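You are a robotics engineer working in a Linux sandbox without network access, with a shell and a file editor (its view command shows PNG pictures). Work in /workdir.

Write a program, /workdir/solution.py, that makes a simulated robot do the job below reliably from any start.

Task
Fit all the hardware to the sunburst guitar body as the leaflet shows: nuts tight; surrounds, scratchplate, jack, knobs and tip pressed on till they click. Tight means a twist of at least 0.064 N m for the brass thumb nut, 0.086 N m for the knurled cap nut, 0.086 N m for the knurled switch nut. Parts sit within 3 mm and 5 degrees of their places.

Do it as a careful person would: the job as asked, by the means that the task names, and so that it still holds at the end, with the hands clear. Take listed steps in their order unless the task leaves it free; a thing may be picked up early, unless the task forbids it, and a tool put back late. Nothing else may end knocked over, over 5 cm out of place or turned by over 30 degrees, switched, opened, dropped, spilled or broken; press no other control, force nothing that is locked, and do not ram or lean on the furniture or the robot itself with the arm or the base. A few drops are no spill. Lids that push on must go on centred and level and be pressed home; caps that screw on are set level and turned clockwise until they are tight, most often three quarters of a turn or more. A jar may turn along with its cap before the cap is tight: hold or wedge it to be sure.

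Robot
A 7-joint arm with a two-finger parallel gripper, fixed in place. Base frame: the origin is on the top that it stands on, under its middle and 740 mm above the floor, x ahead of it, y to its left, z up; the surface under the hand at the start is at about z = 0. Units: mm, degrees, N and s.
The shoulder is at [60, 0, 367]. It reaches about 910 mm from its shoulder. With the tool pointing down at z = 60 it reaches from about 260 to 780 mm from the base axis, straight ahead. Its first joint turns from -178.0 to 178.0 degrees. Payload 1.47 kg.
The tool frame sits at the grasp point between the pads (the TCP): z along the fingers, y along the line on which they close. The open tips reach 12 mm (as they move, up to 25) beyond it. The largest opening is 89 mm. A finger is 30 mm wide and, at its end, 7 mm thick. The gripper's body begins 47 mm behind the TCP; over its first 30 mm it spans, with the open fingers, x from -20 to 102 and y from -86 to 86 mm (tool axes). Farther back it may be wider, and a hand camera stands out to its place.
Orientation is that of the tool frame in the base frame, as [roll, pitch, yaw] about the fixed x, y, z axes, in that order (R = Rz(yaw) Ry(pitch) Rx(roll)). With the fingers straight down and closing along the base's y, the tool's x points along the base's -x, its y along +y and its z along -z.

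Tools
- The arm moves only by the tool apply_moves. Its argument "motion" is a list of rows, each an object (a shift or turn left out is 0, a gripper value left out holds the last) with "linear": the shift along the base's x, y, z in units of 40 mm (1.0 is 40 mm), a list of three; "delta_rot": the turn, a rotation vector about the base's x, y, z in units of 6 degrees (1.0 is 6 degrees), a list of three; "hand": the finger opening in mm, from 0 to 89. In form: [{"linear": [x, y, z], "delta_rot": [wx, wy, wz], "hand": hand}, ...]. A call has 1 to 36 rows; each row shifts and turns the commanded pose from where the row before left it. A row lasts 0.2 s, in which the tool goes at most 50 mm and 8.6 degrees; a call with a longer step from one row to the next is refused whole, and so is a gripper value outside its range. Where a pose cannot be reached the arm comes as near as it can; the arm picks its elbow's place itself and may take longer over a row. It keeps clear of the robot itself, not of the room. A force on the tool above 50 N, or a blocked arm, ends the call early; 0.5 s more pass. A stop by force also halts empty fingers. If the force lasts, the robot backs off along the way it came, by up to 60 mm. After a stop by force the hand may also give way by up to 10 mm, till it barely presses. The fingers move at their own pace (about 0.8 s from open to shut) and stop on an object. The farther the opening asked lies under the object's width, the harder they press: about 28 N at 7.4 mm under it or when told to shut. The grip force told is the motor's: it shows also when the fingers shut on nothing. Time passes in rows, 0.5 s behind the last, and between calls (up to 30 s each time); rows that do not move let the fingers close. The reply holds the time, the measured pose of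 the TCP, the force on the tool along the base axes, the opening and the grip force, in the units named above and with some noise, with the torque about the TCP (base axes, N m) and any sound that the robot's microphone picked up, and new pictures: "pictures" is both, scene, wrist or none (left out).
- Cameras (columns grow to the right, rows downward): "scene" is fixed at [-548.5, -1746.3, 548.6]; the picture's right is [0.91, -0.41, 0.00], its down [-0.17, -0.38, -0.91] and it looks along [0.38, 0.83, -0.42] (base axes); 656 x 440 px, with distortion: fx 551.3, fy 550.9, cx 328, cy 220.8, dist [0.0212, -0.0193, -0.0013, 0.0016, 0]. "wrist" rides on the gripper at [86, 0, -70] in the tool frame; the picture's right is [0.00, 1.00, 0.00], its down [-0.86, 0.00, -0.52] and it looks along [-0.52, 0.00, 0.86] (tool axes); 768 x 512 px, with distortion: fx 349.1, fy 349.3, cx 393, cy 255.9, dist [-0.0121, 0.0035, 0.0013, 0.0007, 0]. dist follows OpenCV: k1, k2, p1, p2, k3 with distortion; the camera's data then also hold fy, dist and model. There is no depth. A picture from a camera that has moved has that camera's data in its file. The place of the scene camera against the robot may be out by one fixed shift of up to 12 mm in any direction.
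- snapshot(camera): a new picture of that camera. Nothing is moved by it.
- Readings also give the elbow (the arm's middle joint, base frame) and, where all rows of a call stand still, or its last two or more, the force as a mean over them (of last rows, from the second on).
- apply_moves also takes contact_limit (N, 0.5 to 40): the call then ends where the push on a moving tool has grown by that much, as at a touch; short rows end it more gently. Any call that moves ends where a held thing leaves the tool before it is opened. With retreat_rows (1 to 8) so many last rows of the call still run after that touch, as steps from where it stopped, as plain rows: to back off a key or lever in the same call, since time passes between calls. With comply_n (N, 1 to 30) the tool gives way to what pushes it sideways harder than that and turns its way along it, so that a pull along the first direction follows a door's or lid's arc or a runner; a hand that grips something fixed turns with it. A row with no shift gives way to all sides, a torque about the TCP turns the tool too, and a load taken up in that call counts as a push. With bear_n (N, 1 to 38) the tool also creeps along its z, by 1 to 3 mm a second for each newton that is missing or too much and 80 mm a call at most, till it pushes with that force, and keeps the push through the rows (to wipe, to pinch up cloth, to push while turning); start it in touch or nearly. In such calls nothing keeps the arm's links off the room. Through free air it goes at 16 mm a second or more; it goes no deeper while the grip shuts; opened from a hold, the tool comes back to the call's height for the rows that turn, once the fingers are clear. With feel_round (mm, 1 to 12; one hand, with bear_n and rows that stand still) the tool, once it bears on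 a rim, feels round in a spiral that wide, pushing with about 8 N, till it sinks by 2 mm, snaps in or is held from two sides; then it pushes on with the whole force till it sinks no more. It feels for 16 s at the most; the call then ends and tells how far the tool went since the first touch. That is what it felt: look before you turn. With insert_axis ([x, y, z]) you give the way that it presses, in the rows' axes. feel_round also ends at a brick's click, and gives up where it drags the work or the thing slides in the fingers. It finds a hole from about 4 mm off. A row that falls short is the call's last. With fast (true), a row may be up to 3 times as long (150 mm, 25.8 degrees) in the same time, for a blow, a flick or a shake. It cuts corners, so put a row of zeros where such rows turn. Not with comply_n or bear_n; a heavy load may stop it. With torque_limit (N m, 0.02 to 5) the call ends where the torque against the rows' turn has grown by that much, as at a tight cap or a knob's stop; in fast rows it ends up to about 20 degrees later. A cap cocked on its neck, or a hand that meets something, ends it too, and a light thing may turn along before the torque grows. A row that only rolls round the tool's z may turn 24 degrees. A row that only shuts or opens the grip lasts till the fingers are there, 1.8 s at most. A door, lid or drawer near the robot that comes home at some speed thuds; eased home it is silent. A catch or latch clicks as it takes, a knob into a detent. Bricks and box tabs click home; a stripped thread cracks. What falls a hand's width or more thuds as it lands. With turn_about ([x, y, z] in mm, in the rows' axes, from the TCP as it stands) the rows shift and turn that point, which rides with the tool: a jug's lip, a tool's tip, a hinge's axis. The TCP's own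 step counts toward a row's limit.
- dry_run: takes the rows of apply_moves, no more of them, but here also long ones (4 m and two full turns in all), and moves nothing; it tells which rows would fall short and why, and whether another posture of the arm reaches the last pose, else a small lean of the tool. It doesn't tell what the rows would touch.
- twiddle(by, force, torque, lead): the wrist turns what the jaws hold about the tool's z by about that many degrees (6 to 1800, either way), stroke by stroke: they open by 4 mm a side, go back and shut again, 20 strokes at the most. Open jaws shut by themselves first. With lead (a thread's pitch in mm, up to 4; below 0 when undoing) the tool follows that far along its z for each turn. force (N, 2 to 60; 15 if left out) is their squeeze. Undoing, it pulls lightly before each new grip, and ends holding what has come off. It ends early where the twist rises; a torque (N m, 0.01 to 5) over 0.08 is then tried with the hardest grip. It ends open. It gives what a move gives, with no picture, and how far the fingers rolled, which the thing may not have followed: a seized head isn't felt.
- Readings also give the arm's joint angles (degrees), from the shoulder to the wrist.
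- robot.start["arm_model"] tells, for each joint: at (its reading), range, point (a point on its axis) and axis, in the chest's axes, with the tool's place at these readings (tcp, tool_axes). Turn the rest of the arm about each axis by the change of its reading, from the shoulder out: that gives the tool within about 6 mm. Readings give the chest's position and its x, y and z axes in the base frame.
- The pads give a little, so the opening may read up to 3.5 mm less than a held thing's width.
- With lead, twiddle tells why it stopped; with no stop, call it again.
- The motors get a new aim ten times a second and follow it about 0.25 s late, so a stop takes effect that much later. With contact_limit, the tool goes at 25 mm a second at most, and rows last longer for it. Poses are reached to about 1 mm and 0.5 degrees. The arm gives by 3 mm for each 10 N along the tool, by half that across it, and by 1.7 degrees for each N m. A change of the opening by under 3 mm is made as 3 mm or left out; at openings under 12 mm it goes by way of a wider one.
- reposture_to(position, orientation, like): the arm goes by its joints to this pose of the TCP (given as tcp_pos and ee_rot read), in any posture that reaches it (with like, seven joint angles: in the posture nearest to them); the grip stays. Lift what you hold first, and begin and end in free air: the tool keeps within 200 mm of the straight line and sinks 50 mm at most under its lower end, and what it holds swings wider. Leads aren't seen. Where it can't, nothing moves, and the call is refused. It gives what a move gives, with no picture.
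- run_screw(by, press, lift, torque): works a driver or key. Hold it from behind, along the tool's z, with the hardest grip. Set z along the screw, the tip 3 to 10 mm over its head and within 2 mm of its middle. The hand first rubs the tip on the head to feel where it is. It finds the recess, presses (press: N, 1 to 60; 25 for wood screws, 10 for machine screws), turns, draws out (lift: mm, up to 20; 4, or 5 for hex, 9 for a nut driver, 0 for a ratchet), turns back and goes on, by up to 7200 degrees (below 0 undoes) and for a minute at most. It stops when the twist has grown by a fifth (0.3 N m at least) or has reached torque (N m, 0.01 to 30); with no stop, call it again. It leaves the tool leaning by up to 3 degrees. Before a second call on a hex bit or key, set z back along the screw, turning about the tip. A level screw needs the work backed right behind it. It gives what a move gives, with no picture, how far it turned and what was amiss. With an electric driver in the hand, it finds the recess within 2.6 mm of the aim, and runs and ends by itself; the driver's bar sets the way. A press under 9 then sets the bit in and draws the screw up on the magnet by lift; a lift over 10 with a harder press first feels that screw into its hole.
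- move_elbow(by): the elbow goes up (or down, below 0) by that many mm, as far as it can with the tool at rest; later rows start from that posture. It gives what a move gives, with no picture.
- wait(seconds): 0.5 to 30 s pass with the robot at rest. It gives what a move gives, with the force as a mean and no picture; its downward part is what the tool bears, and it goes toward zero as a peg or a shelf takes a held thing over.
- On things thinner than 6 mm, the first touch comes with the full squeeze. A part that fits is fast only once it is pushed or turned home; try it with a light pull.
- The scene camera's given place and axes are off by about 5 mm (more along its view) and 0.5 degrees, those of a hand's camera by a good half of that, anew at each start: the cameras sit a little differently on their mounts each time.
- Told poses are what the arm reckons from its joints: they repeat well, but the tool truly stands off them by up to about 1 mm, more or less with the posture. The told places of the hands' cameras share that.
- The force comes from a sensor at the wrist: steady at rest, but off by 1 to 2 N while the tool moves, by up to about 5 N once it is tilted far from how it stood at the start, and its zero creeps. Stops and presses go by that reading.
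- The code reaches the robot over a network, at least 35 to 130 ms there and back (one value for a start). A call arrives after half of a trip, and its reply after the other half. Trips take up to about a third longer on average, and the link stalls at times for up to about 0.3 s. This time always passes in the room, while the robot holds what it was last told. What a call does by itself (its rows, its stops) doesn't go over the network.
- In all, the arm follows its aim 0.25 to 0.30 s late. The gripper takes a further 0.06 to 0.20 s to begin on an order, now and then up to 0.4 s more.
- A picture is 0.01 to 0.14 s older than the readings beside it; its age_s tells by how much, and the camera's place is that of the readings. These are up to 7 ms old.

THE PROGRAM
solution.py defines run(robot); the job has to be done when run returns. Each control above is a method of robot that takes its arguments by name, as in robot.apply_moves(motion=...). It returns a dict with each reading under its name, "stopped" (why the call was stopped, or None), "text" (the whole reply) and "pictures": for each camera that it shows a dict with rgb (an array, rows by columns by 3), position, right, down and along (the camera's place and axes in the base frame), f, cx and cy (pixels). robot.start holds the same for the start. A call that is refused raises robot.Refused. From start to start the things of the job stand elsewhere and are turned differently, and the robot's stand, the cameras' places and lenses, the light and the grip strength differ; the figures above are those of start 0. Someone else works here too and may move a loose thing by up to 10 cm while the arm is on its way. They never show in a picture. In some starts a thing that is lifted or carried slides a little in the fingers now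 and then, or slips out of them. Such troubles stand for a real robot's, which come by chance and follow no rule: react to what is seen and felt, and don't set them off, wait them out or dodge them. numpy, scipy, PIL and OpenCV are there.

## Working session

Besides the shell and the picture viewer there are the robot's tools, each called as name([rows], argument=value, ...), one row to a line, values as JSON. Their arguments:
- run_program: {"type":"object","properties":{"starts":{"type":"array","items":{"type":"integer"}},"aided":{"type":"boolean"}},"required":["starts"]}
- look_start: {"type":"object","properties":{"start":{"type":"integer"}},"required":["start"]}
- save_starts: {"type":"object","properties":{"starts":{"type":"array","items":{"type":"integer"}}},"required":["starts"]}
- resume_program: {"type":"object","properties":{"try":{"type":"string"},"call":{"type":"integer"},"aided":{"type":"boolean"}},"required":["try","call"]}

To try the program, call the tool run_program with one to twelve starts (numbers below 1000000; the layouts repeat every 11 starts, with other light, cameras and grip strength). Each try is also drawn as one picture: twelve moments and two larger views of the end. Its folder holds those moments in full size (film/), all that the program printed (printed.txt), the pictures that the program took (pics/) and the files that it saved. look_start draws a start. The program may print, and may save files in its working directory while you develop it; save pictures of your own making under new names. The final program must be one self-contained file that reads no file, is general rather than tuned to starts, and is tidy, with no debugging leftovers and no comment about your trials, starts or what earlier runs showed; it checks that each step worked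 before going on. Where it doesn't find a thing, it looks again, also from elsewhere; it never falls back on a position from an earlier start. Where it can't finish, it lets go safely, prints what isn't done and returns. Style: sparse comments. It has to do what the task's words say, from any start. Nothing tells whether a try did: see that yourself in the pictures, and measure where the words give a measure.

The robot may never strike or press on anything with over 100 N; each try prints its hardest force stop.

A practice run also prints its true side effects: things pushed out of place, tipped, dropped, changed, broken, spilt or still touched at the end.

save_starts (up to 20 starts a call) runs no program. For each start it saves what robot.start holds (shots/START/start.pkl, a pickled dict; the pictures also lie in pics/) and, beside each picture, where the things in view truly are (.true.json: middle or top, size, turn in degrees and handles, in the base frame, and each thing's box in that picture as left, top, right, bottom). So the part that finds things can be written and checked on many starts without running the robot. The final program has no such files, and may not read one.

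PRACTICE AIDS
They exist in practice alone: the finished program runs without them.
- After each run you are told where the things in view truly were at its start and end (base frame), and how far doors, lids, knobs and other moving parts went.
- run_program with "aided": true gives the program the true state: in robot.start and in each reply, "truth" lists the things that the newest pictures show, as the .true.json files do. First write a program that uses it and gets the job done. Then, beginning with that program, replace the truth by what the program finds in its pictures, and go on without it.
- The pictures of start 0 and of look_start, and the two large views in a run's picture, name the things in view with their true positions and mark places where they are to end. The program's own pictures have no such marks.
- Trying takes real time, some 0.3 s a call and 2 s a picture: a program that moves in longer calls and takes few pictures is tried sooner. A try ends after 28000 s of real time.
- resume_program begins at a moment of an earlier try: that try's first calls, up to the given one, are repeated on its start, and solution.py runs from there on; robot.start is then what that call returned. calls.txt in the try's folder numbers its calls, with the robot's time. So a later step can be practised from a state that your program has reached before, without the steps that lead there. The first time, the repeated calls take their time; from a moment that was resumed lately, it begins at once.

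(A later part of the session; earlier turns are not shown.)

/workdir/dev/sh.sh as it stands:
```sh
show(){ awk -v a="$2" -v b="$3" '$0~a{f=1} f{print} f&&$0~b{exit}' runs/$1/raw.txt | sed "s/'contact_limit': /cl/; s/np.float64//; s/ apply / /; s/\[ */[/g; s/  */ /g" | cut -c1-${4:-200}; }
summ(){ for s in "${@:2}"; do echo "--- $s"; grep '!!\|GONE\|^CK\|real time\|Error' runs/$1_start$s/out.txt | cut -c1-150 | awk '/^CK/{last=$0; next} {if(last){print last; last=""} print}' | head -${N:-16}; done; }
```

```bash
cd /workdir; cat dev/hooks.py; cat dev/x10.py; cat dev/x13.py; cat dev/lib.py; sed -n 75,149p src/b_vision.py
```

```text
# ---- development hooks
import pickle, time, traceback, sys, os, functools
np.set_printoptions(suppress=True, precision=1, linewidth=190)
LOG = []; TAG = ['']; JOB = [None]; CALLS = [0]
_out = open('out.txt', 'w'); _raw = open('raw.txt', 'w')
def say(*a):
    print(*a, file=_out, flush=True); print('##', *a, file=_raw, flush=True)
_look = Arm.look
def look(self):
    v = _look(self); j = JOB[0]
    pic = dict(self.reply['pictures']['wrist'])
    LOG.append(dict(tag=TAG[0], pic=pic, width=self.width, q=self.joints, p=self.pose.p, R=self.pose.R, truth=self.reply.get('truth'), mount=self.mount.copy(), time=self.reply['time'],
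                    body=j and j.body and (j.body.p, j.body.R), held=j and j.held and (j.held.kind.name, j.held.pose.p, j.held.pose.R), n=j and len(j.fitted)))
    v.index = len(LOG) - 1
    pic['rgb'] = cv2.imencode('.png', pic['rgb'])[1]
    return v
Arm.look = look
def save(): pickle.dump(LOG, open('log.pkl', 'wb'))
class Spy:
    def __init__(s, r): s.r, s.start, s.Refused = r, r.start, r.Refused
    def __getattr__(s, n):
        f = getattr(s.r, n)
        def g(**k):
            CALLS[0] += n != 'dry_run'
            try: r = f(**k)
            except s.Refused as e: print(CALLS[0], n, 'REFUSED', e, file=_raw); raise
            m = k.get('motion', []); o = {a: b for a, b in k.items() if a not in ('motion', 'like', 'orientation', 'position')}
            d = sum((np.array(x.get('linear', [0, 0, 0])) * 40 for x in m), np.zeros(3))
            t = ' ; '.join(l for l in r['text'].split('\n') if not re.match(r'(time|tcp_pos|ee_rot|wrist_force|moment|width|grasp_force|joint angles|elbow|chest|mean force|truth|picture|New pic|joints allow)', l))
            t = t.replace('the force on the tool changed by as much as was asked', 'CONTACT'); t = re.sub('; the commanded pose [^;]*|stops so far[^;]*;?', '', t)
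            if 'tcp_pos' in r:
                b = JOB[0] and JOB[0].body; p = b.local(r['tcp_pos']) if b else vec(*r['tcp_pos'])
                print(CALLS[0], f"t{r['time']:.0f}", n[:5], len(m), d if d.any() else '', m[0].get('hand', '') if m else '', o or '', '->', p, vec(*r['ee_rot']), 'F', vec(*r['wrist_force']), 'Mz', r['moment'][2], 'w', r['width'], t[:300], np.round(r['joint angles']).astype(int), file=_raw, flush=True)
            else: print(CALLS[0], n, t[:200], file=_raw, flush=True)
            return r
        return g
def state(j):
    P = lambda p: p and (p.p, p.R)
    return dict(mount=j.arm.mount, frame=P(j.frame), body=P(j.body), tray=j.tray and P(j.tray.pose), white=j.white, n=len(j.fitted), extra={k: v for k, v in vars(j).items() if isinstance(v, (int, float))},
                loose=[(p.kind.name, P(p.pose), p.merit, p.score) for p in j.loose], time=j.arm.reply['time'])
def restore(j, s):
    j.arm.mount = s['mount']; j.settle(Pose(*s['frame']).shifted(Z * TOP)); j.body = Pose(*s['body']); j.white = s['white']; vars(j).update(s['extra'])
    j.tray = Part(None, Pose(*s['tray']), TRAY); j.fitted = SEATS[:s['n']]
    for n, p, m, sc in s['loose']:
        j.loose.append(Part(KINDS[n], Pose(*p))); j.loose[-1].merit, j.loose[-1].score = m, sc
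CK = []
def checkpoint(j):
    CK.append(state(j)); pickle.dump(CK, open('ck.pkl', 'wb')); say(f'CK n={len(j.fitted)} t={CK[-1]["time"]} call={CALLS[0]} real={time.time() - T0:.0f} cpu={time.process_time():.0f}')
def resume(j, robot):
    import glob
    for f in sorted(glob.glob('/workdir/runs/*/ck.pkl'))[::-1]:
        for s in pickle.load(open(f, 'rb')):
            if abs(s['time'] - robot.start['time']) < 0.06: restore(j, s); say('resumed', f, s['n']); return True
    raise RuntimeError('no checkpoint at %s' % robot.start['time'])
TN={'brass thumb nut':'thumb nut','knurled cap nut':'cap nut','knurled switch nut':'switch nut','black switch washer':'washer','gold volume knob':'gold knob','black tone knob':'black knob','amber switch tip':'tip','round jack cup':'jack','guitar bridge':'bridge','guitar tailpiece':'tailpiece','nickel humbucker':'nickel pickup','black humbucker':'black pickup','cream pickup surround':'surround','blue block battery':'battery','cream scratchplate':'scratchplate'}
def tr(j, kind, c):
    T = [t for t in (LOG[-1]['truth'] or []) if TN.get(t['name']) == kind.name] if LOG else []
    if not T: return ''
    t = min(T, key=lambda t: norm(vec(*t['centre']) - c))
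    return f"[true-est {(vec(*t['centre']) - c) @ j.body.R} t{t.get('tilt')}]"
def spy(cls, name, after):
    f = getattr(cls, name)
    @functools.wraps(f)
    def g(j, *a, **k):
        old = TAG[0]; TAG[0] = name
        try: r = f(j, *a, **k)
        except (Setback, GiveUp) as e:
            if not hasattr(e, 'said'): e.said = 1; say(f'  !! {name} t{j.arm.reply["time"]:.0f} v{len(LOG)-1}:', e)
            raise
        finally: TAG[0] = old
        m = after(j, r, *a, **k)
        if m: say(f'  {name}', m)
        return r
    setattr(cls, name, g)
spy(Scout, 'inspect', lambda j, r, p: f'v{len(LOG)-1} {p.kind.name} ' + (f'{"" if r.kind is r.kind.upright else "ROLL%d" % r.kind.upright.toppled.index(r.kind)} {j.frame.local(r.centre)} t{r.pose.tilt:.0f} s{r.score:.2f} {tr(j, r.kind, r.centre)}' if r else 'GONE'))
spy(Scout, 'take_stock', lambda j, r, *a: f'{len(j.loose)} missing {[k.name for k in j.missing()]}')
spy(Scout, 'look_about', lambda j, r, p, h: f'v{len(LOG)-1} {j.frame.local(p)} missing {[k.name for k in j.missing()]}')
spy(Scout, 'spot_guitar', lambda j, r: f'{j.frame.local(j.body.p)} {wrap(j.body.yaw - j.frame.yaw):.1f}')
spy(Handler, 'take', lambda j, r, p, g, w: f'{p.kind.name} lean {facing(w.goal.R)[1]:.0f}>{g.lean:.0f} roll {wrap(facing(w.goal.R)[0]-azimuth(w.goal.p)):.0f} bite {g.bite:.1f} w{j.arm.width} miss {j.held.pose.p - g.tool.inv().p}')
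spy(Handler, 'lay', lambda j, r, l: f'{j.frame.local(j.loose[-1].centre)} t{j.loose[-1].pose.tilt:.0f}')
spy(Fitter, 'aim', lambda j, r, s, sp: f'v{len(LOG)-1} held {j.held.pose.p} t{(j.arm.pose @ j.held.pose).tilt:.1f} s{j.held.score:.2f} {tr(j, s.kind, j.arm.pose(j.held.centre))} body {j.frame.local(j.body.p)[:2]} {wrap(j.body.yaw - j.frame.yaw):.2f} s{j.sighted:.2f}')
spy(Fitter, 'insert', lambda j, r, s, w: f'off {(j.arm.pose.p - r.p) @ j.body.R} F{j.arm.force} clicks {j.arm.clicks}')
spy(Fitter, 'screw', lambda j, r, s, h: f'{r} off {(j.arm.pose.p - h.p) @ j.body.R}')
spy(Fitter, 'press', lambda j, r, s, *a: f'clicks {j.arm.clicks} stages {STAGES}')
STAGES = []
_touch = Arm.touch
def touch(a, g, f=4., st=2.):
    r = _touch(a, g, f, st)
    if TAG[0] != 'press': STAGES.clear()
    else: STAGES.append((round(float(f)), round(float(a.pose.p[2] - TOP - reach(a.width)), 1), a.clicks))
    return r
Arm.touch = touch
spy(Fitter, 'regrip', lambda j, r, s, w, h, z: f'{z:.1f}')
spy(Fitter, 'gap', lambda j, r, s, *a: f'v{len(LOG)-1} {r and round(r, 1)} {tr(j, s.kind, (j.body @ s.place)(s.kind.shape.centre))}')
spy(Job, 'drag', lambda j, r, d: f'{d:.0f} {r} dragged {j.dragged:.1f}')
spy(Job, 'make_room', lambda *a: '')
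spy(Fitter, 'mount', lambda *a: '')
spy(Fitter, 'start_thread', lambda j, r: f'{r}')
spy(Handler, 'leave', lambda *a: '')
def guarded(f):
    def run(robot):
        t = time.time()
        if 'arm_model' not in robot.start:
            robot.start['arm_model'] = pickle.load(open('/workdir/shots/0/start.pkl', 'rb'))['arm_model']
        try: f(Spy(robot))
        except Exception: say(traceback.format_exc()); print('CRASH', traceback.format_exc()[-200:])
        say('real time', round(time.time() - t)); save()
    return run

_fit_next = Job.fit_next
def fit_next(j):
    say('==', SEATS[len(j.fitted)].kind.name); _fit_next(j); checkpoint(j)
Job.fit_next = fit_next
_look2 = Arm.look
MAXT = [4000]; T0 = time.time()
def look2(a):
    if a.reply['time'] > MAXT[0]: raise RuntimeError('dev time limit')
    return _look2(a)
Arm.look = look2
_init = Job.__init__
def init(j, arm): _init(j, arm); JOB[0] = j
Job.__init__ = init
_work = Job.work
def work(j):
    if j.arm.robot.start['time'] > 5:
        resume(j, j.arm.robot); j.find_guitar = lambda: 0; j.take_stock = lambda *a: vars(j).pop('take_stock')
    _work(j)
Job.work = work
_stock = Scout.take_stock
def stock(j, *a):
    _stock(j, *a)
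    if not CK and not j.fitted: checkpoint(j)
Scout.take_stock = stock
_print = print

spy(Bench, 'untwist', lambda j, r: f'{j.arm.joints}')
START = int(re.search(r'start(\d+)', os.getcwd()).group(1))
spy(Fitter, 'rediscover', lambda j, r, s: r and f'{r[0]:.1f}')
run = guarded(run)
MAXT[0] = 1300
def expA(j):
    a, K = j.arm, KINDS['washer']; j.find_guitar(); j.take_stock(); j.shift(j.locate(K)); part = None
    for lean, pre, shut in [(0, 0, 29), (0, 10, 29), (12, 0, 29), (22, 0, 29), (0, 0, 25), (12, 8, 29)] * 3:
        part = part or j.locate(K)
        yaw = azimuth(part.centre); R = pointing(yaw, lean); tip = reach(31.6)
        low = part.centre * [1, 1, 0] + turn(Z, yaw) @ X * (-2.5 if lean else 0)
        tool = Pose(low - R @ ((-15 if lean else 0), 0, tip), R)
        if lean and tool([15, 0, tip])[2] < 0: tool = Pose(part.centre * [1, 1, 0] + turn(Z, yaw) @ X * (-2.5) - R @ (15, 0, tip), R)
        top = tool.shifted(Z * 55); way = Way([top, tool], j.stance(top, tool), 40); a.hand(40); j.go(way)
        pose, score = fit(part.shape, part.pose, [a.look()], (7, 5, 3, 2), PLANAR, (), (1.,) * 6)
        goal = tool.shifted(pose.p - part.pose.p); part.pose = pose
        h = j.descend(way, goal, beyond=4)
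        if pre: a.touch(a.pose.shifted(-Z * 6), pre, 0.8)
        z0, st = a.pose.p[2], a.stalls; a.hand(shut); w1, z1 = a.width, a.pose.p[2]
        a.move(top, stride=5, contact_limit=8); w2, st = a.width, a.stalls - st
        far = ring(yaw + 30, 400, 200); j.travel(far); j.go(way); w3 = a.width
        v = a.look(); held = Part(K, a.pose @ goal.inv() @ part.pose); s = fit(K.shape, held.pose, [v], (4, 3, 2))
        say('WASHER', (lean, pre, shut), f'h{h:.1f} dz{z1 - z0:.1f} w {w1} {w2} {w3} stalls {st} held s{s[1]:.2f} t{s[0].tilt:.0f} z{s[0].p[2]:.0f}', tr(j, K, held.centre))
        j.descend(way, goal, 3); a.hand(44); a.move(top, stride=10)
        if s[1] < 0.35: part = None
def expB(j):
    a = j.arm; j.find_guitar(); j.take_stock(); a.hand(24)
    q = vec(-23, -19, 60, 151, 152, -66, -45); goal = Pose((101.1, -280.8, 85.3), pointing(5, -28))
    for k in range(2):
        j.travel(ring(0, 420, 320)); tool = Pose((235.9, -43.7, 87.1), pointing(-84.8, 48.2)); q0 = a.solve(tool, vec(11.7, 51.7, 35., 156.3, 104.1, -65.4, 36.3))
        say('in', j.travel(tool, q0), a.joints); a.move(tool.shifted(-Z * 20), tool)
        if k: j.trail = []
        say('out', j.travel(goal), a.joints)
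def expD(j):
    a = j.arm; _fetch = j.fetch; dropped = []
    def fetch(seat):
        way = _fetch(seat)
        if seat not in dropped:
            dropped.append(seat); held = j.held; w = j.way_to_spot(Part(held.kind, a.pose @ held.pose), held.pose, 0); j.go(w)
            side = facing(a.pose.R)[0]; R = turn(turn(Z, side) @ X, (62, 75)[START % 2] * np.sign(wrap(azimuth(a.pose.p) - side) + 1e-3) * -1) @ a.pose.R
            for R in (R, turn(turn(Z, side) @ X, 62) @ a.pose.R, turn(turn(Z, side) @ X, -62) @ a.pose.R, pointing(side, 60)):
                if j.travel(Pose(a.pose.p * [1, 1, 0] + Z * 125, R)): break
            a.hand(a.width + 25); j.lose(); a.hand(89); raise Setback('INJECTED drop')
        return way
    j.fetch = fetch; _work(j)
if START in (2, 13): Job.work = expA
elif START == 7: Job.work = expB
elif START == 1: SEATS[:] = [SEATS[1]]
else:
    Job.work = expD; SEATS[3].place.p[2] = 3; SEATS[3].entry = 21
    SEATS[:] = [SEATS[i] for i in {0: (6, 7, 2), 11: (3, 2, 8), 5: (7, 6, 3), 8: (2, 8, 6)}[START]]
run = guarded(run)
import glob, pickle, json, time, os
_src = ''.join(open(f).read() for f in sorted(glob.glob('/workdir/src/*.py')))
_src=_src.replace('self.spacing, solids = spacing, list(solids)','self.solids=solids; self.spacing, solids = spacing, list(solids); self._h=hollows; self._l=list(lines)+([(cone[1],circle(cone[3]))] if cone else [])')
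open('/workdir/dev/_all.py','w').write(_src)
exec(compile(_src, '/workdir/dev/_all.py', 'exec'))
def load(path, mount=np.zeros(6)):
    L = pickle.load(open(path, 'rb'))
    return L, [View(l['pic'], l.get('width', 88.8), mount) for l in L]
def vw(l):
    pic=dict(l['pic'])
    if pic['rgb'].ndim<3: pic['rgb']=cv2.imdecode(pic['rgb'],1)
    v=View(pic,l['width'],l['mount']); v.l=l; v.arm=Pose(l['p'],l['R']); v.body=l.get('body') and Pose(*l['body']); return v
def rlog(r): return pickle.load(open(glob.glob(f'/workdir/runs/{r}*/log.pkl')[0],'rb'))
def crop(view, centre, half_mm, size=300, items=(), label=''):
    uv = view.project(centre); k = size / 2 / (half_mm * view.scale(centre))
    M = np.array([[k, 0, size / 2 - k * uv[0]], [0, k, size / 2 - k * uv[1]]])
    im = cv2.warpAffine(view.rgb[:, :, ::-1].copy(), M, (size, size), flags=cv2.INTER_CUBIC)
    for it in items:
        _, px, _, _ = view.outline(it[0], it[1])
        for p in px @ M[:, :2].T + M[:, 2]:
            cv2.circle(im, (int(p[0] * 16), int(p[1] * 16)), 12, it[2] if len(it) > 2 else (0, 255, 0), -1, cv2.LINE_AA, 4)
    if label: cv2.putText(im, label, (3, 14), 0, .45, (0, 255, 255), 1, cv2.LINE_AA)
    return im
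def sheet(ims, cols, name='t'):
    ims = list(ims)
    while len(ims) % cols: ims.append(ims[0] * 0)
    cv2.imwrite(f'/workdir/pics/{name}.jpg', np.vstack([np.hstack(ims[i:i + cols]) for i in range(0, len(ims), cols)]), [1, 90])
np.set_printoptions(suppress=True, precision=2, linewidth=170)
def loadG(path):
    L, V = load(path); m, p, R = L[0]['G']
    for v in V: v.calibrate(m)
    return L, V, Pose(p, R)
def mosaic(V, G, ur, vr, z, cell, grid=100):
    P = plane(G, ur, vr, z - TOP, cell); best = np.zeros(P.shape[:2]); im = np.zeros(P.shape, 'u1')
    for v in V:
        px = v.project(P); d = v.pose.p - P; w = np.minimum(v.clearance(px) / 10, 1) * (d[..., 2] / np.linalg.norm(d, axis=-1)) ** 2 / d[..., 2]
        m = w > best; im[m] = v.sample(px, v.rgb)[m]; best[m] = w[m]
    im = im[::-1, :, ::-1].copy()
    for u in range(math.ceil(ur[0] / grid) * grid, ur[1], grid):
        for w in range(math.ceil(vr[0] / grid) * grid, vr[1], grid):
            c = (int((u - ur[0]) / cell), int((vr[1] - w) / cell)); cv2.circle(im, c, 1, (0, 255, 0), -1)
            if w < vr[0] + grid: cv2.putText(im, str(u), c, 0, .4, (0, 255, 0))
            if u < ur[0] + grid: cv2.putText(im, str(w), c, 0, .4, (0, 255, 0))
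    return im
exec(open('/workdir/dev/common.py').read())
def rims(shape, pose, views, span=3):
    "per rim: outward offset and height offset suggested by the pictures"
    hol = [(z, o) for z0, z1, o in shape._h for z in (z0, z1)]
    for kind, z, o in [('s', z, o) for z0, z1, o in shape.solids for z in (z0, z1)] + [('h',) + h for h in hol] + [('l',) + l for l in shape._l]:
        p, t = resample(o, 1.); p = np.c_[p, np.full(len(p), z)]; n = np.c_[t[:, 1], -t[:, 0], 0 * t[:, 0]]; t = np.c_[t, 0 * t[:, 0]]
        A, b, w = [], [], []
        for v in views:
            way = unit(pose.local(v.pose.p) - p); seen = ~shape.holds(p[:, None] + way[:, None] * shape.MARCH[:, None]).any(1)
            px = v.project(pose(p)); seen &= v.clearance(px) > 2
            if seen.sum() < 3: continue
            nn = unit(v.project(pose(p + .1 * t)) - px)[:, ::-1] * [1, -1]
            off, wo = v.match(px[seen], nn[seen], span)
            A.append(np.c_[((v.project(pose(p + n)) - px) * nn).sum(1), ((v.project(pose(p + Z)) - px) * nn).sum(1)][seen]); b.append(off); w.append(wo)
        if not A: continue
        A, b, w = np.vstack(A), np.concatenate(b), np.concatenate(w); x = np.zeros(2)
        for _ in range(6):
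            ww = w / (1 + ((b - A @ x) / .7) ** 2); x = np.linalg.solve(A.T @ (A * ww[:, None]) + np.eye(2), A.T @ (ww * b))
        print(f'   {kind} z={z} size={np.ptp(o,axis=0)} c={o.mean(0)} n={len(b)} worth={ww.mean():.2f} dr={x[0]:.2f} dz={x[1]:.2f}')
class FakeRobot:
    class Refused(Exception): pass
    def __init__(s, n=0):
        s.start = pickle.load(open(f'/workdir/shots/{n}/start.pkl', 'rb'))
def fake_arm(n=0):
    a = Arm(FakeRobot(n)); a.n = 0
    def jump(j, p): a.joints, a.pose, a.aim = j, p, p; a.n += 1; return True
    def move(*p, **k): a.joints = a.solve(p[-1], a.joints); a.pose = a.aim = p[-1]; return True
    a.jump, a.move, a.look = jump, move, lambda: (a.pose, a.joints, a.n)
    return a
TT = pickle.load(open('/workdir/dev/truth.pkl', 'rb'))
def survey(s):
    L, V, G = loadG(f'/workdir/runs/020_start{s}/log.pkl'); f = f'/workdir/dev/cal{s}.pkl'
    if not os.path.exists(f):
        m, G, _ = calibrate(V[2:8], G, np.zeros(6)); pickle.dump((m, G.p, G.R), open(f, 'wb'))
    m, p, R = pickle.load(open(f, 'rb'))
    for v in V: v.calibrate(m)
    return V[2:], Pose(p, R)
def best_views(V, c, n=3, margin=12):
    return sorted([v for v in V if v.clearance(v.project(c)) > margin], key=lambda v: norm(v.pose.p - c))[:n]
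TN={'brass thumb nut':'thumb nut','knurled cap nut':'cap nut','knurled switch nut':'switch nut','black switch washer':'washer','gold volume knob':'gold knob','black tone knob':'black knob','amber switch tip':'tip','round jack cup':'jack','guitar bridge':'bridge','guitar tailpiece':'tailpiece','nickel humbucker':'nickel pickup','black humbucker':'black pickup','cream pickup surround':'surround','blue block battery':'battery','cream scratchplate':'scratchplate'}
def truth_parts(s):
    T=[dict(t,kind=TN[t['name']]) for t in TT[s%11] if t['name'] in TN]
    if s%11==2: T.append(dict(kind='jack',centre=[274.5,-9,11],tilt=0,yaw=0))
    return T
def fake_bench(s, cls=None):
    V,G=survey(s); a=fake_arm(s); b=(cls or Planner)(a); b.settle(G)
    F,tp,tR,white=pickle.load(open(f'/workdir/dev/found{s}.pkl','rb')); b.white=white; b.tray=Part(None,flat(*tp[:2],0,Pose(tp,tR).yaw),TRAY)
    b.loose=[Part(KINDS[n],Pose(p,R)) for n,p,R,m in F]
    for p in b.loose:
        if not p.kind.period:
            t=p.pose.tilt; t=0 if t<7 else 180 if t>173 else t; p.pose.R=turn(Z,heading(p.pose.axis))@turn(Y,t)
        b.ground(p)
    return b
def rl(r, s): return pickle.load(open(f'/workdir/runs/{r}_start{s}/log.pkl','rb'))
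def ck_bench(run, s, k=-1, cls=None):
    c=pickle.load(open(f'/workdir/runs/{run}_start{s}/ck.pkl','rb'))[k]; a=fake_arm(s%11); j=(cls or Job)(a)
    a.mount=c['mount']; j.settle(Pose(*c['frame']).shifted(Z*TOP)); j.body=Pose(*c['body']); j.white=c['white']; vars(j).update(c['extra'])
    j.tray=Part(None,Pose(*c['tray']),TRAY); j.fitted=SEATS[:c['n']]
    for n,p,m,sc in c['loose']: j.loose.append(Part(KINDS[n],Pose(*p))); j.loose[-1].merit,j.loose[-1].score=m,sc
    return j
            return self.sample(pixels, self.image) * np.float32(1 / 128)
        return cv2.remap(image, pixels.astype(np.float32), None, cv2.INTER_LINEAR, borderMode=cv2.BORDER_REPLICATE)

    def outline(self, shape, pose, others=()):
        """The shape's visible edge points in space and in the picture, with their normals there."""
        points, tangents = shape.edges(pose.local(self.pose.p))
        points, tangents = pose(points), tangents @ pose.R.T
        pixels = self.project(points)
        seen = self.clearance(pixels) > 2
        way = unit(self.pose.p - points)
        for other, at in others:
            offset = at(other.centre) - points
            along = (offset * way).sum(1)
            near = seen & (np.linalg.norm(offset - along[:, None] * way, axis=1) < other.radius)
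            if near.any():
                steps = np.maximum(along[near, None] + np.linspace(-1, 1, 40) * other.radius, 1.)
                seen[near] = ~other.holds(at.local(points[near, None] + way[near, None] * steps[..., None])).any(1)
        points, tangents, pixels = points[seen], tangents[seen], pixels[seen]
        run = (self.project(points + 0.1 * tangents) - pixels) * 10
        weights = np.minimum(np.linalg.norm(run, axis=1) / self.scale(pose.p), 1)
        return points, pixels, unit(run)[:, ::-1] * [1, -1], weights

    def match(self, pixels, normals, span):
        """For each point, the offset along its normal to the likeliest edge, and that edge's worth (0 to 1)."""
        steps = np.arange(-math.ceil(span) - 2, math.ceil(span) + 2.1, 0.5)
        line = pixels[:, None] + normals[:, None] * steps[:, None]
        side = normals[:, None, ::-1] * [1, -1]
        left, mid, right = self.sample(line - side), self.sample(line), self.sample(line + side)
        profile = (left + mid + right) / 3
        across = np.linalg.norm(profile[:, 3:] - profile[:, :-3], axis=2) / 1.5
        along = np.linalg.norm(right - left, axis=2) / 2
        along = (along[:, 1:-2] + along[:, 2:-1]) / 2
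        steps = steps[1:-2] + 0.25
        before, here, after = across[:, :-2], across[:, 1:-1], across[:, 2:]
        worth = here ** 2 / (here ** 2 + 3 * along[:, 1:-1] ** 2 + 4 ** 2)
        worth *= (here >= before) & (here > after) & (self.clearance(line[:, 2:-3]) > 1)
        offsets = steps[1:-1] + 0.25 * (after - before) / np.maximum(2 * here - before - after, 1e-3)
        offsets = np.where(worth > 0, offsets, 0)
        best = np.argmax(worth * (1 + here / 40) ** 0.5 * np.exp(-0.5 * (offsets / (0.6 * span)) ** 2), 1)
        rows = np.arange(len(best))
        return offsets[rows, best], worth[rows, best]


PLANAR = np.eye(6)[[0, 1, 5]]


def fit(shape, pose, views, spans=(6, 4, 3, 2, 2), free=np.eye(6), others=(), stiffness=(0.05,) * 6):
    """Moves a shape till its edges lie on those in the pictures; returns the pose and the share of edges found."""
    start, score = pose, 0.
    for span in spans:
        rows, errors, weights, total = [], [], [], 1e-6
        for view in views:
            points, pixels, normals, weight = view.outline(shape, pose, others)
            if len(points) < 4:
                continue
            offsets, worth = view.match(pixels, normals, span)
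            q = view.pose.local(points)
            slope = np.c_[normals, -(normals * q[:, :2]).sum(1) / q[:, 2]] * view.focal[0] / q[:, 2:]
            slope = slope @ view.pose.R.T
            rows.append(np.c_[slope, np.radians(np.cross(points - pose.p, slope))])
            errors.append(offsets)
            weights.append(weight * worth)
            total += weight.sum()
        if not rows:
            return pose, 0.
        rows, errors, weights = np.vstack(rows) @ free.T, np.concatenate(errors), np.concatenate(weights)
        gone = free @ np.r_[pose.p - start.p, rotvec(pose.R @ start.R.T)]
        spring = np.abs(free) @ np.asarray(stiffness, float)
        step = np.zeros(len(free))
        for _ in range(4):
            w = weights / (1 + ((errors - rows @ step) / (0.3 * span)) ** 2)
            step = np.linalg.solve(rows.T @ (rows * w[:, None]) + np.diag(spring + 0.3), rows.T @ (w * errors) - spring * gone)
        score = float((weights * np.exp(-0.5 * ((errors - rows @ step) / 0.8) ** 2)).sum() / total)
        pose = pose.nudged(step @ free)
    return pose, score
```

```bash
cd /workdir; grep -h REFUSED runs/034*/raw.txt | sed 's/^[0-9]* //; s/[0-9.-]\+/N/g' | sort | uniq -c | sort -rn | cut -c1-400 | head
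```

```text
    280 reposture_to REFUSED it found no way there; nothing moved
```

```bash
cd /workdir; grep -h -B1 -A1 "left the\|leaves\|slid" runs/034*/raw.txt | grep -v "^##" | sed "s/'contact_limit': /cl/; s/np.float64//; s/ apply / /; s/\[ */[/g; s/  */ /g" | cut -c1-260 | head -50; cat dev/t_travel.py
```

```text
585 t1731 repos 0 -> [-131.7 -256.2 173.9] [180. -0.4 90.7] F [0.3 0. 0.3] Mz -0.01 w 37.7 heard: thud ; stopped: the held thing left the tool [86 -4 2 142 0 42 -3]
586 t1732 1 89.0 -> [-131.9 -256.1 173.8] [180. -0.4 90.9] F [0.4 0. 0.1] Mz -0.01 w 88.7 [86 -4 2 142 0 42 -3]
--
459 t1426 1 30.0 -> [-252.1 -21.6 -4.6] [-180. 0. 108.1] F [0. 0. 0.] Mz -0.03 w 38.0 [105 33 2 127 -3 20 1]
460 t1428 11 [0. 0. 54.4] {cl8} -> [-251.5 -21.8 45.7] [-180. -0.1 108.1] F [-0.2 -0.3 -0.3] Mz -0.02 w 29.5 stopped in row 11: the held thing left the tool [104 25 3 129 -3 26 1]
461 t1429 1 89.0 -> [-251.6 -22. 45.8] [-180. -0.1 108.1] F [-0.5 -0.3 0.1] Mz -0.02 w 88.5 [104 25 3 129 -3 26 1]
--
535 t1590 repos 0 -> [639.2 -285.3 335.6] [179.9 0.2 -52.2] F [-0.3 -0.6 -1.2] Mz -0.03 w 70.0 [-52 -17 -1 125 0 72 0]
536 t1594 repos 0 -> [576. -305.1 105.9] [-179.5 -40.1 24.1] F [0.3 -1. 0.2] Mz 0.08 w 60.8 heard: thud ; stopped: the held thing left the tool [-90 4 12 150 53 50 -146]
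537 t1595 1 89.0 -> [576.3 -305.3 106.2] [-179.6 -40. 24.1] F [-0.5 -0.6 0.2] Mz 0.01 w 88.8 heard: thud, thud [-90 4 12 150 53 50 -146]
--
444 t1394 1 89.0 -> [-37.7 3.4 158.7] [-179.8 -11.3 128. ] F [1.2 0.6 0.2] Mz 0.03 w 88.7 [82 -22 1 164 16 32 -59]
--
635 t1812 1 89.0 -> [-36.7 5.2 158.8] [-180. -11. 122.8] F [-0.2 0.6 0.1] Mz 0.01 w 88.8 [77 -14 0 156 16 30 -58]
--
654 t1863 1 89.0 -> [-37.8 3. 159.3] [179.9 -11.2 132.8] F [-0.1 0.6 0. ] Mz 0.01 w 88.8 [95 -5 -8 148 14 30 -58]
--
165 t476 repos 0 -> [425.1 0.3 110.1] [179.7 -0.3 -3.7] F [-0.6 -2.5 -1. ] Mz 0.0 w 11.5 heard: thud ; stopped: the held thing left the tool [2 -1 -4 152 -1 29 2]
166 t478 1 89.0 -> [425.9 -1.5 108.7] [179.8 -0.2 -3.9] F [0. 0. -0.8] Mz -0.01 w 88.7 [2 -1 -4 152 0 29 2]
--
282 t830 repos 0 -> [378.5 244.2 76.6] [-180. -0.1 -118.7] F [0.3 0.2 -1.5] Mz 0.0 w 12.8 [24 30 -4 113 3 37 138]
283 t832 repos 0 -> [327.4 211. 229.7] [-178.7 0.3 -43.4] F [0.7 2. 3.7] Mz -0.02 w 4.9 heard: thud ; stopped: the held thing left the tool [24 5 0 120 1 54 68]
284 t834 1 89.0 -> [326.9 208.6 225.1] [-179.3 0.5 -43.4] F [0. -0.3 -0.8] Mz 0.0 w 88.7 [24 6 0 120 1 54 68]
--
341 t947 1 2.5 -> [468.2 -267. -13.6] [179.6 0. -3.1] F [0. -0.6 -0.6] Mz -0.02 w 12.8 [-49 21 -1 159 -2 0 -45]
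342 t948 11 [0. 0. 54.6] {cl8} -> [467.7 -266.6 9.4] [179.7 0. -3.1] F [-0.2 -0.4 -0.7] Mz -0.01 w 1.6 stopped in row 5: the held thing left the tool [-49 15 0 160 -2 4 -45]
343 t950 1 89.0 -> [468.2 -266.6 9.5] [179.6 0. -3.1] F [-0.2 -0.5 -0.7] Mz -0.02 w 88.7 [-49 15 0 160 -2 4 -45]
--
394 t1048 1 2.5 -> [462. -268.4 -14.2] [179.9 -0.2 38.6] F [0.2 -0.6 -0.5] Mz -0.02 w 12.8 [-51 21 0 160 -5 -1 -85]
395 t1051 12 [0. 0. 55.2] {cl8} -> [461.6 -267.7 41.2] [179.9 -0.2 38.6] F [0. -0.4 -0.5] Mz -0.02 w 2.9 stopped in row 12: the held thing left the tool [-55 6 5 163 -2 11 -87]
396 t1053 1 89.0 -> [461.6 -267.7 41. ] [179.9 -0.2 38.6] F [0. -0.4 -0.6] Mz -0.02 w 88.7 [-55 6 5 163 -2 11 -87]
--
1214 t3034 3 [-0.1 -0.1 -11.7] {cl6} -> [90.2 -2. 43.5] [-180. 0. 45.3] F [-0.3 -0.8 -0.6] Mz -0.02 w 46.1 stopped in row 3: CONTACT [73 3 5 166 -1 11 34]
1215 t3036 14 [0. 0. 66.2] {cl8} -> [89.8 -1.5 88.2] [-179.9 -0.1 45.3] F [-0.2 -0.4 -1.5] Mz -0.03 w 35.3 stopped in row 10: the held thing left the tool [74 -9 6 166 2 23 32]
1216 t3037 1 89.0 -> [90. -1.7 88.1] [-179.9 0. 45.3] F [-0.3 -0.2 -1.8] Mz -0.03 w 88.4 [74 -9 6 166 2 23 32]
--
468 t1542 1 89.0 -> [-39.1 1.3 159. ] [180. -11. 134.7] F [1.1 0.2 0.7] Mz 0.05 w 88.5 [88 -15 1 157 16 31 -59]
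--
546 t1710 1 89.0 -> [-39.4 -0.2 158.9] [179.9 -11.4 135.9] F [0.9 0.8 0.9] Mz 0.07 w 88.8 [91 -14 0 157 16 30 -59]
exec(open('/workdir/dev/t_plan.py').read().split('for s in map')[0])
for s in map(int,sys.argv[1:]):
    b=fake_bench(s,Job); a=b.arm; o=[]; t00=time.time(); a.width=89
    a.hand=lambda w:setattr(a,'width',max(w,18))
    class V_:
        def __init__(s): s.pose=a.pose@View.NOMINAL
    a.look=V_
    b.sight=lambda *a:0; b.spot_guitar=lambda:0
    def go(w,what=''):
        if not b.travel(w.top,w.joints): pickle.dump((a.joints,w.joints,a.width,b.held and (b.held.kind.name,b.held.pose.p,b.held.pose.R),b.body.p,what),open(f'/tmp/bar{s}_{len(o)}.pkl','wb')); o.append(f'BARRED {what}'); a.jump(w.joints,w.top)
        elif abs(w.joints[2])>20: o.append(f'{what}~{w.joints[2]:.0f}')
    b.go=go
    def desc(w,g): a.move(g); return 0
    b.descend=desc; a.haul=lambda s:a.move(a.pose.shifted(s))
    def shift(*parts):
        for m in parts:
            r=b.plan_shift(m)
            if r: break
        else: o.append(f'NONE {parts[0].kind.name} {b.frame.local(parts[0].centre).round()}'); raise Setback
        a.hand(r[0].opening); go(r[1],'S'+m.kind.name); tt=m.pose.tilt; l=facing((m.pose@r[0].tool).R)[1]
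        w=b.way_to_spot(m,r[0].tool.inv(),r[0].lean); b.held=Part(m.kind,r[0].tool.inv()); go(w,'spot'); b.held=None
        fake_lay(b,m,r[0]); o.append(f"{m.kind.name} t{tt:.0f} {f'sk{r[0].skew} ' if r[0].skew else ''}{l:.0f}>{r[0].lean:.0f}")
    b.shift=shift
    n=len(b.survey()) if os.environ.get('SV') else 0; b.travel(viewpoint(b.body.p,300,azimuth(b.body.p),20))
    for seat in SEATS[:int(os.environ.get('N',20))]:
      try:
        d=b.dragged; b.make_room(seat)
        if d!=b.dragged: o.append(f'DRAG {seat.kind.name} {b.dragged:.0f}')
        part=[p for p in b.loose if p.kind is seat.kind][0]
        for b.shifts in range(5):
            a.hand(89); n=len(b.look_round(part.centre,165,(-60,0,60)))
            if n<3: o.append(f'{part.kind.name} views {n}')
            riders=b.riders(part); on=None
            for g,w in itertools.islice(() if riders else b.picks(part,True),12):
                on=b.way_to_seat(seat,g.tool)
                if on: break
            if on: break
            shift(*riders or [part]+b.neighbours(part))
        else: o.append(f'NOWAY {part.kind.name}'); raise Setback
        a.hand(g.opening); go(w,part.kind.name); b.held=Part(part.kind,g.tool.inv()); go(on,'seat '+part.kind.name); b.held=None
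        for sp in seat.spots:
            w=b.way_to_press(b.body(sp),seat.opening)
            if not w: o.append(f'NOPRESS {part.kind.name}')
            else: a.hand(seat.opening); go(w,'press')
      except Setback as e: o.append(str(e))
      b.loose=[p for p in b.loose if p not in [p for p in b.loose if p.kind is seat.kind][:1]]; b.fitted.append(seat)
    print(s,f'{time.time()-t00:.0f}s',' | '.join(o),flush=True)
```

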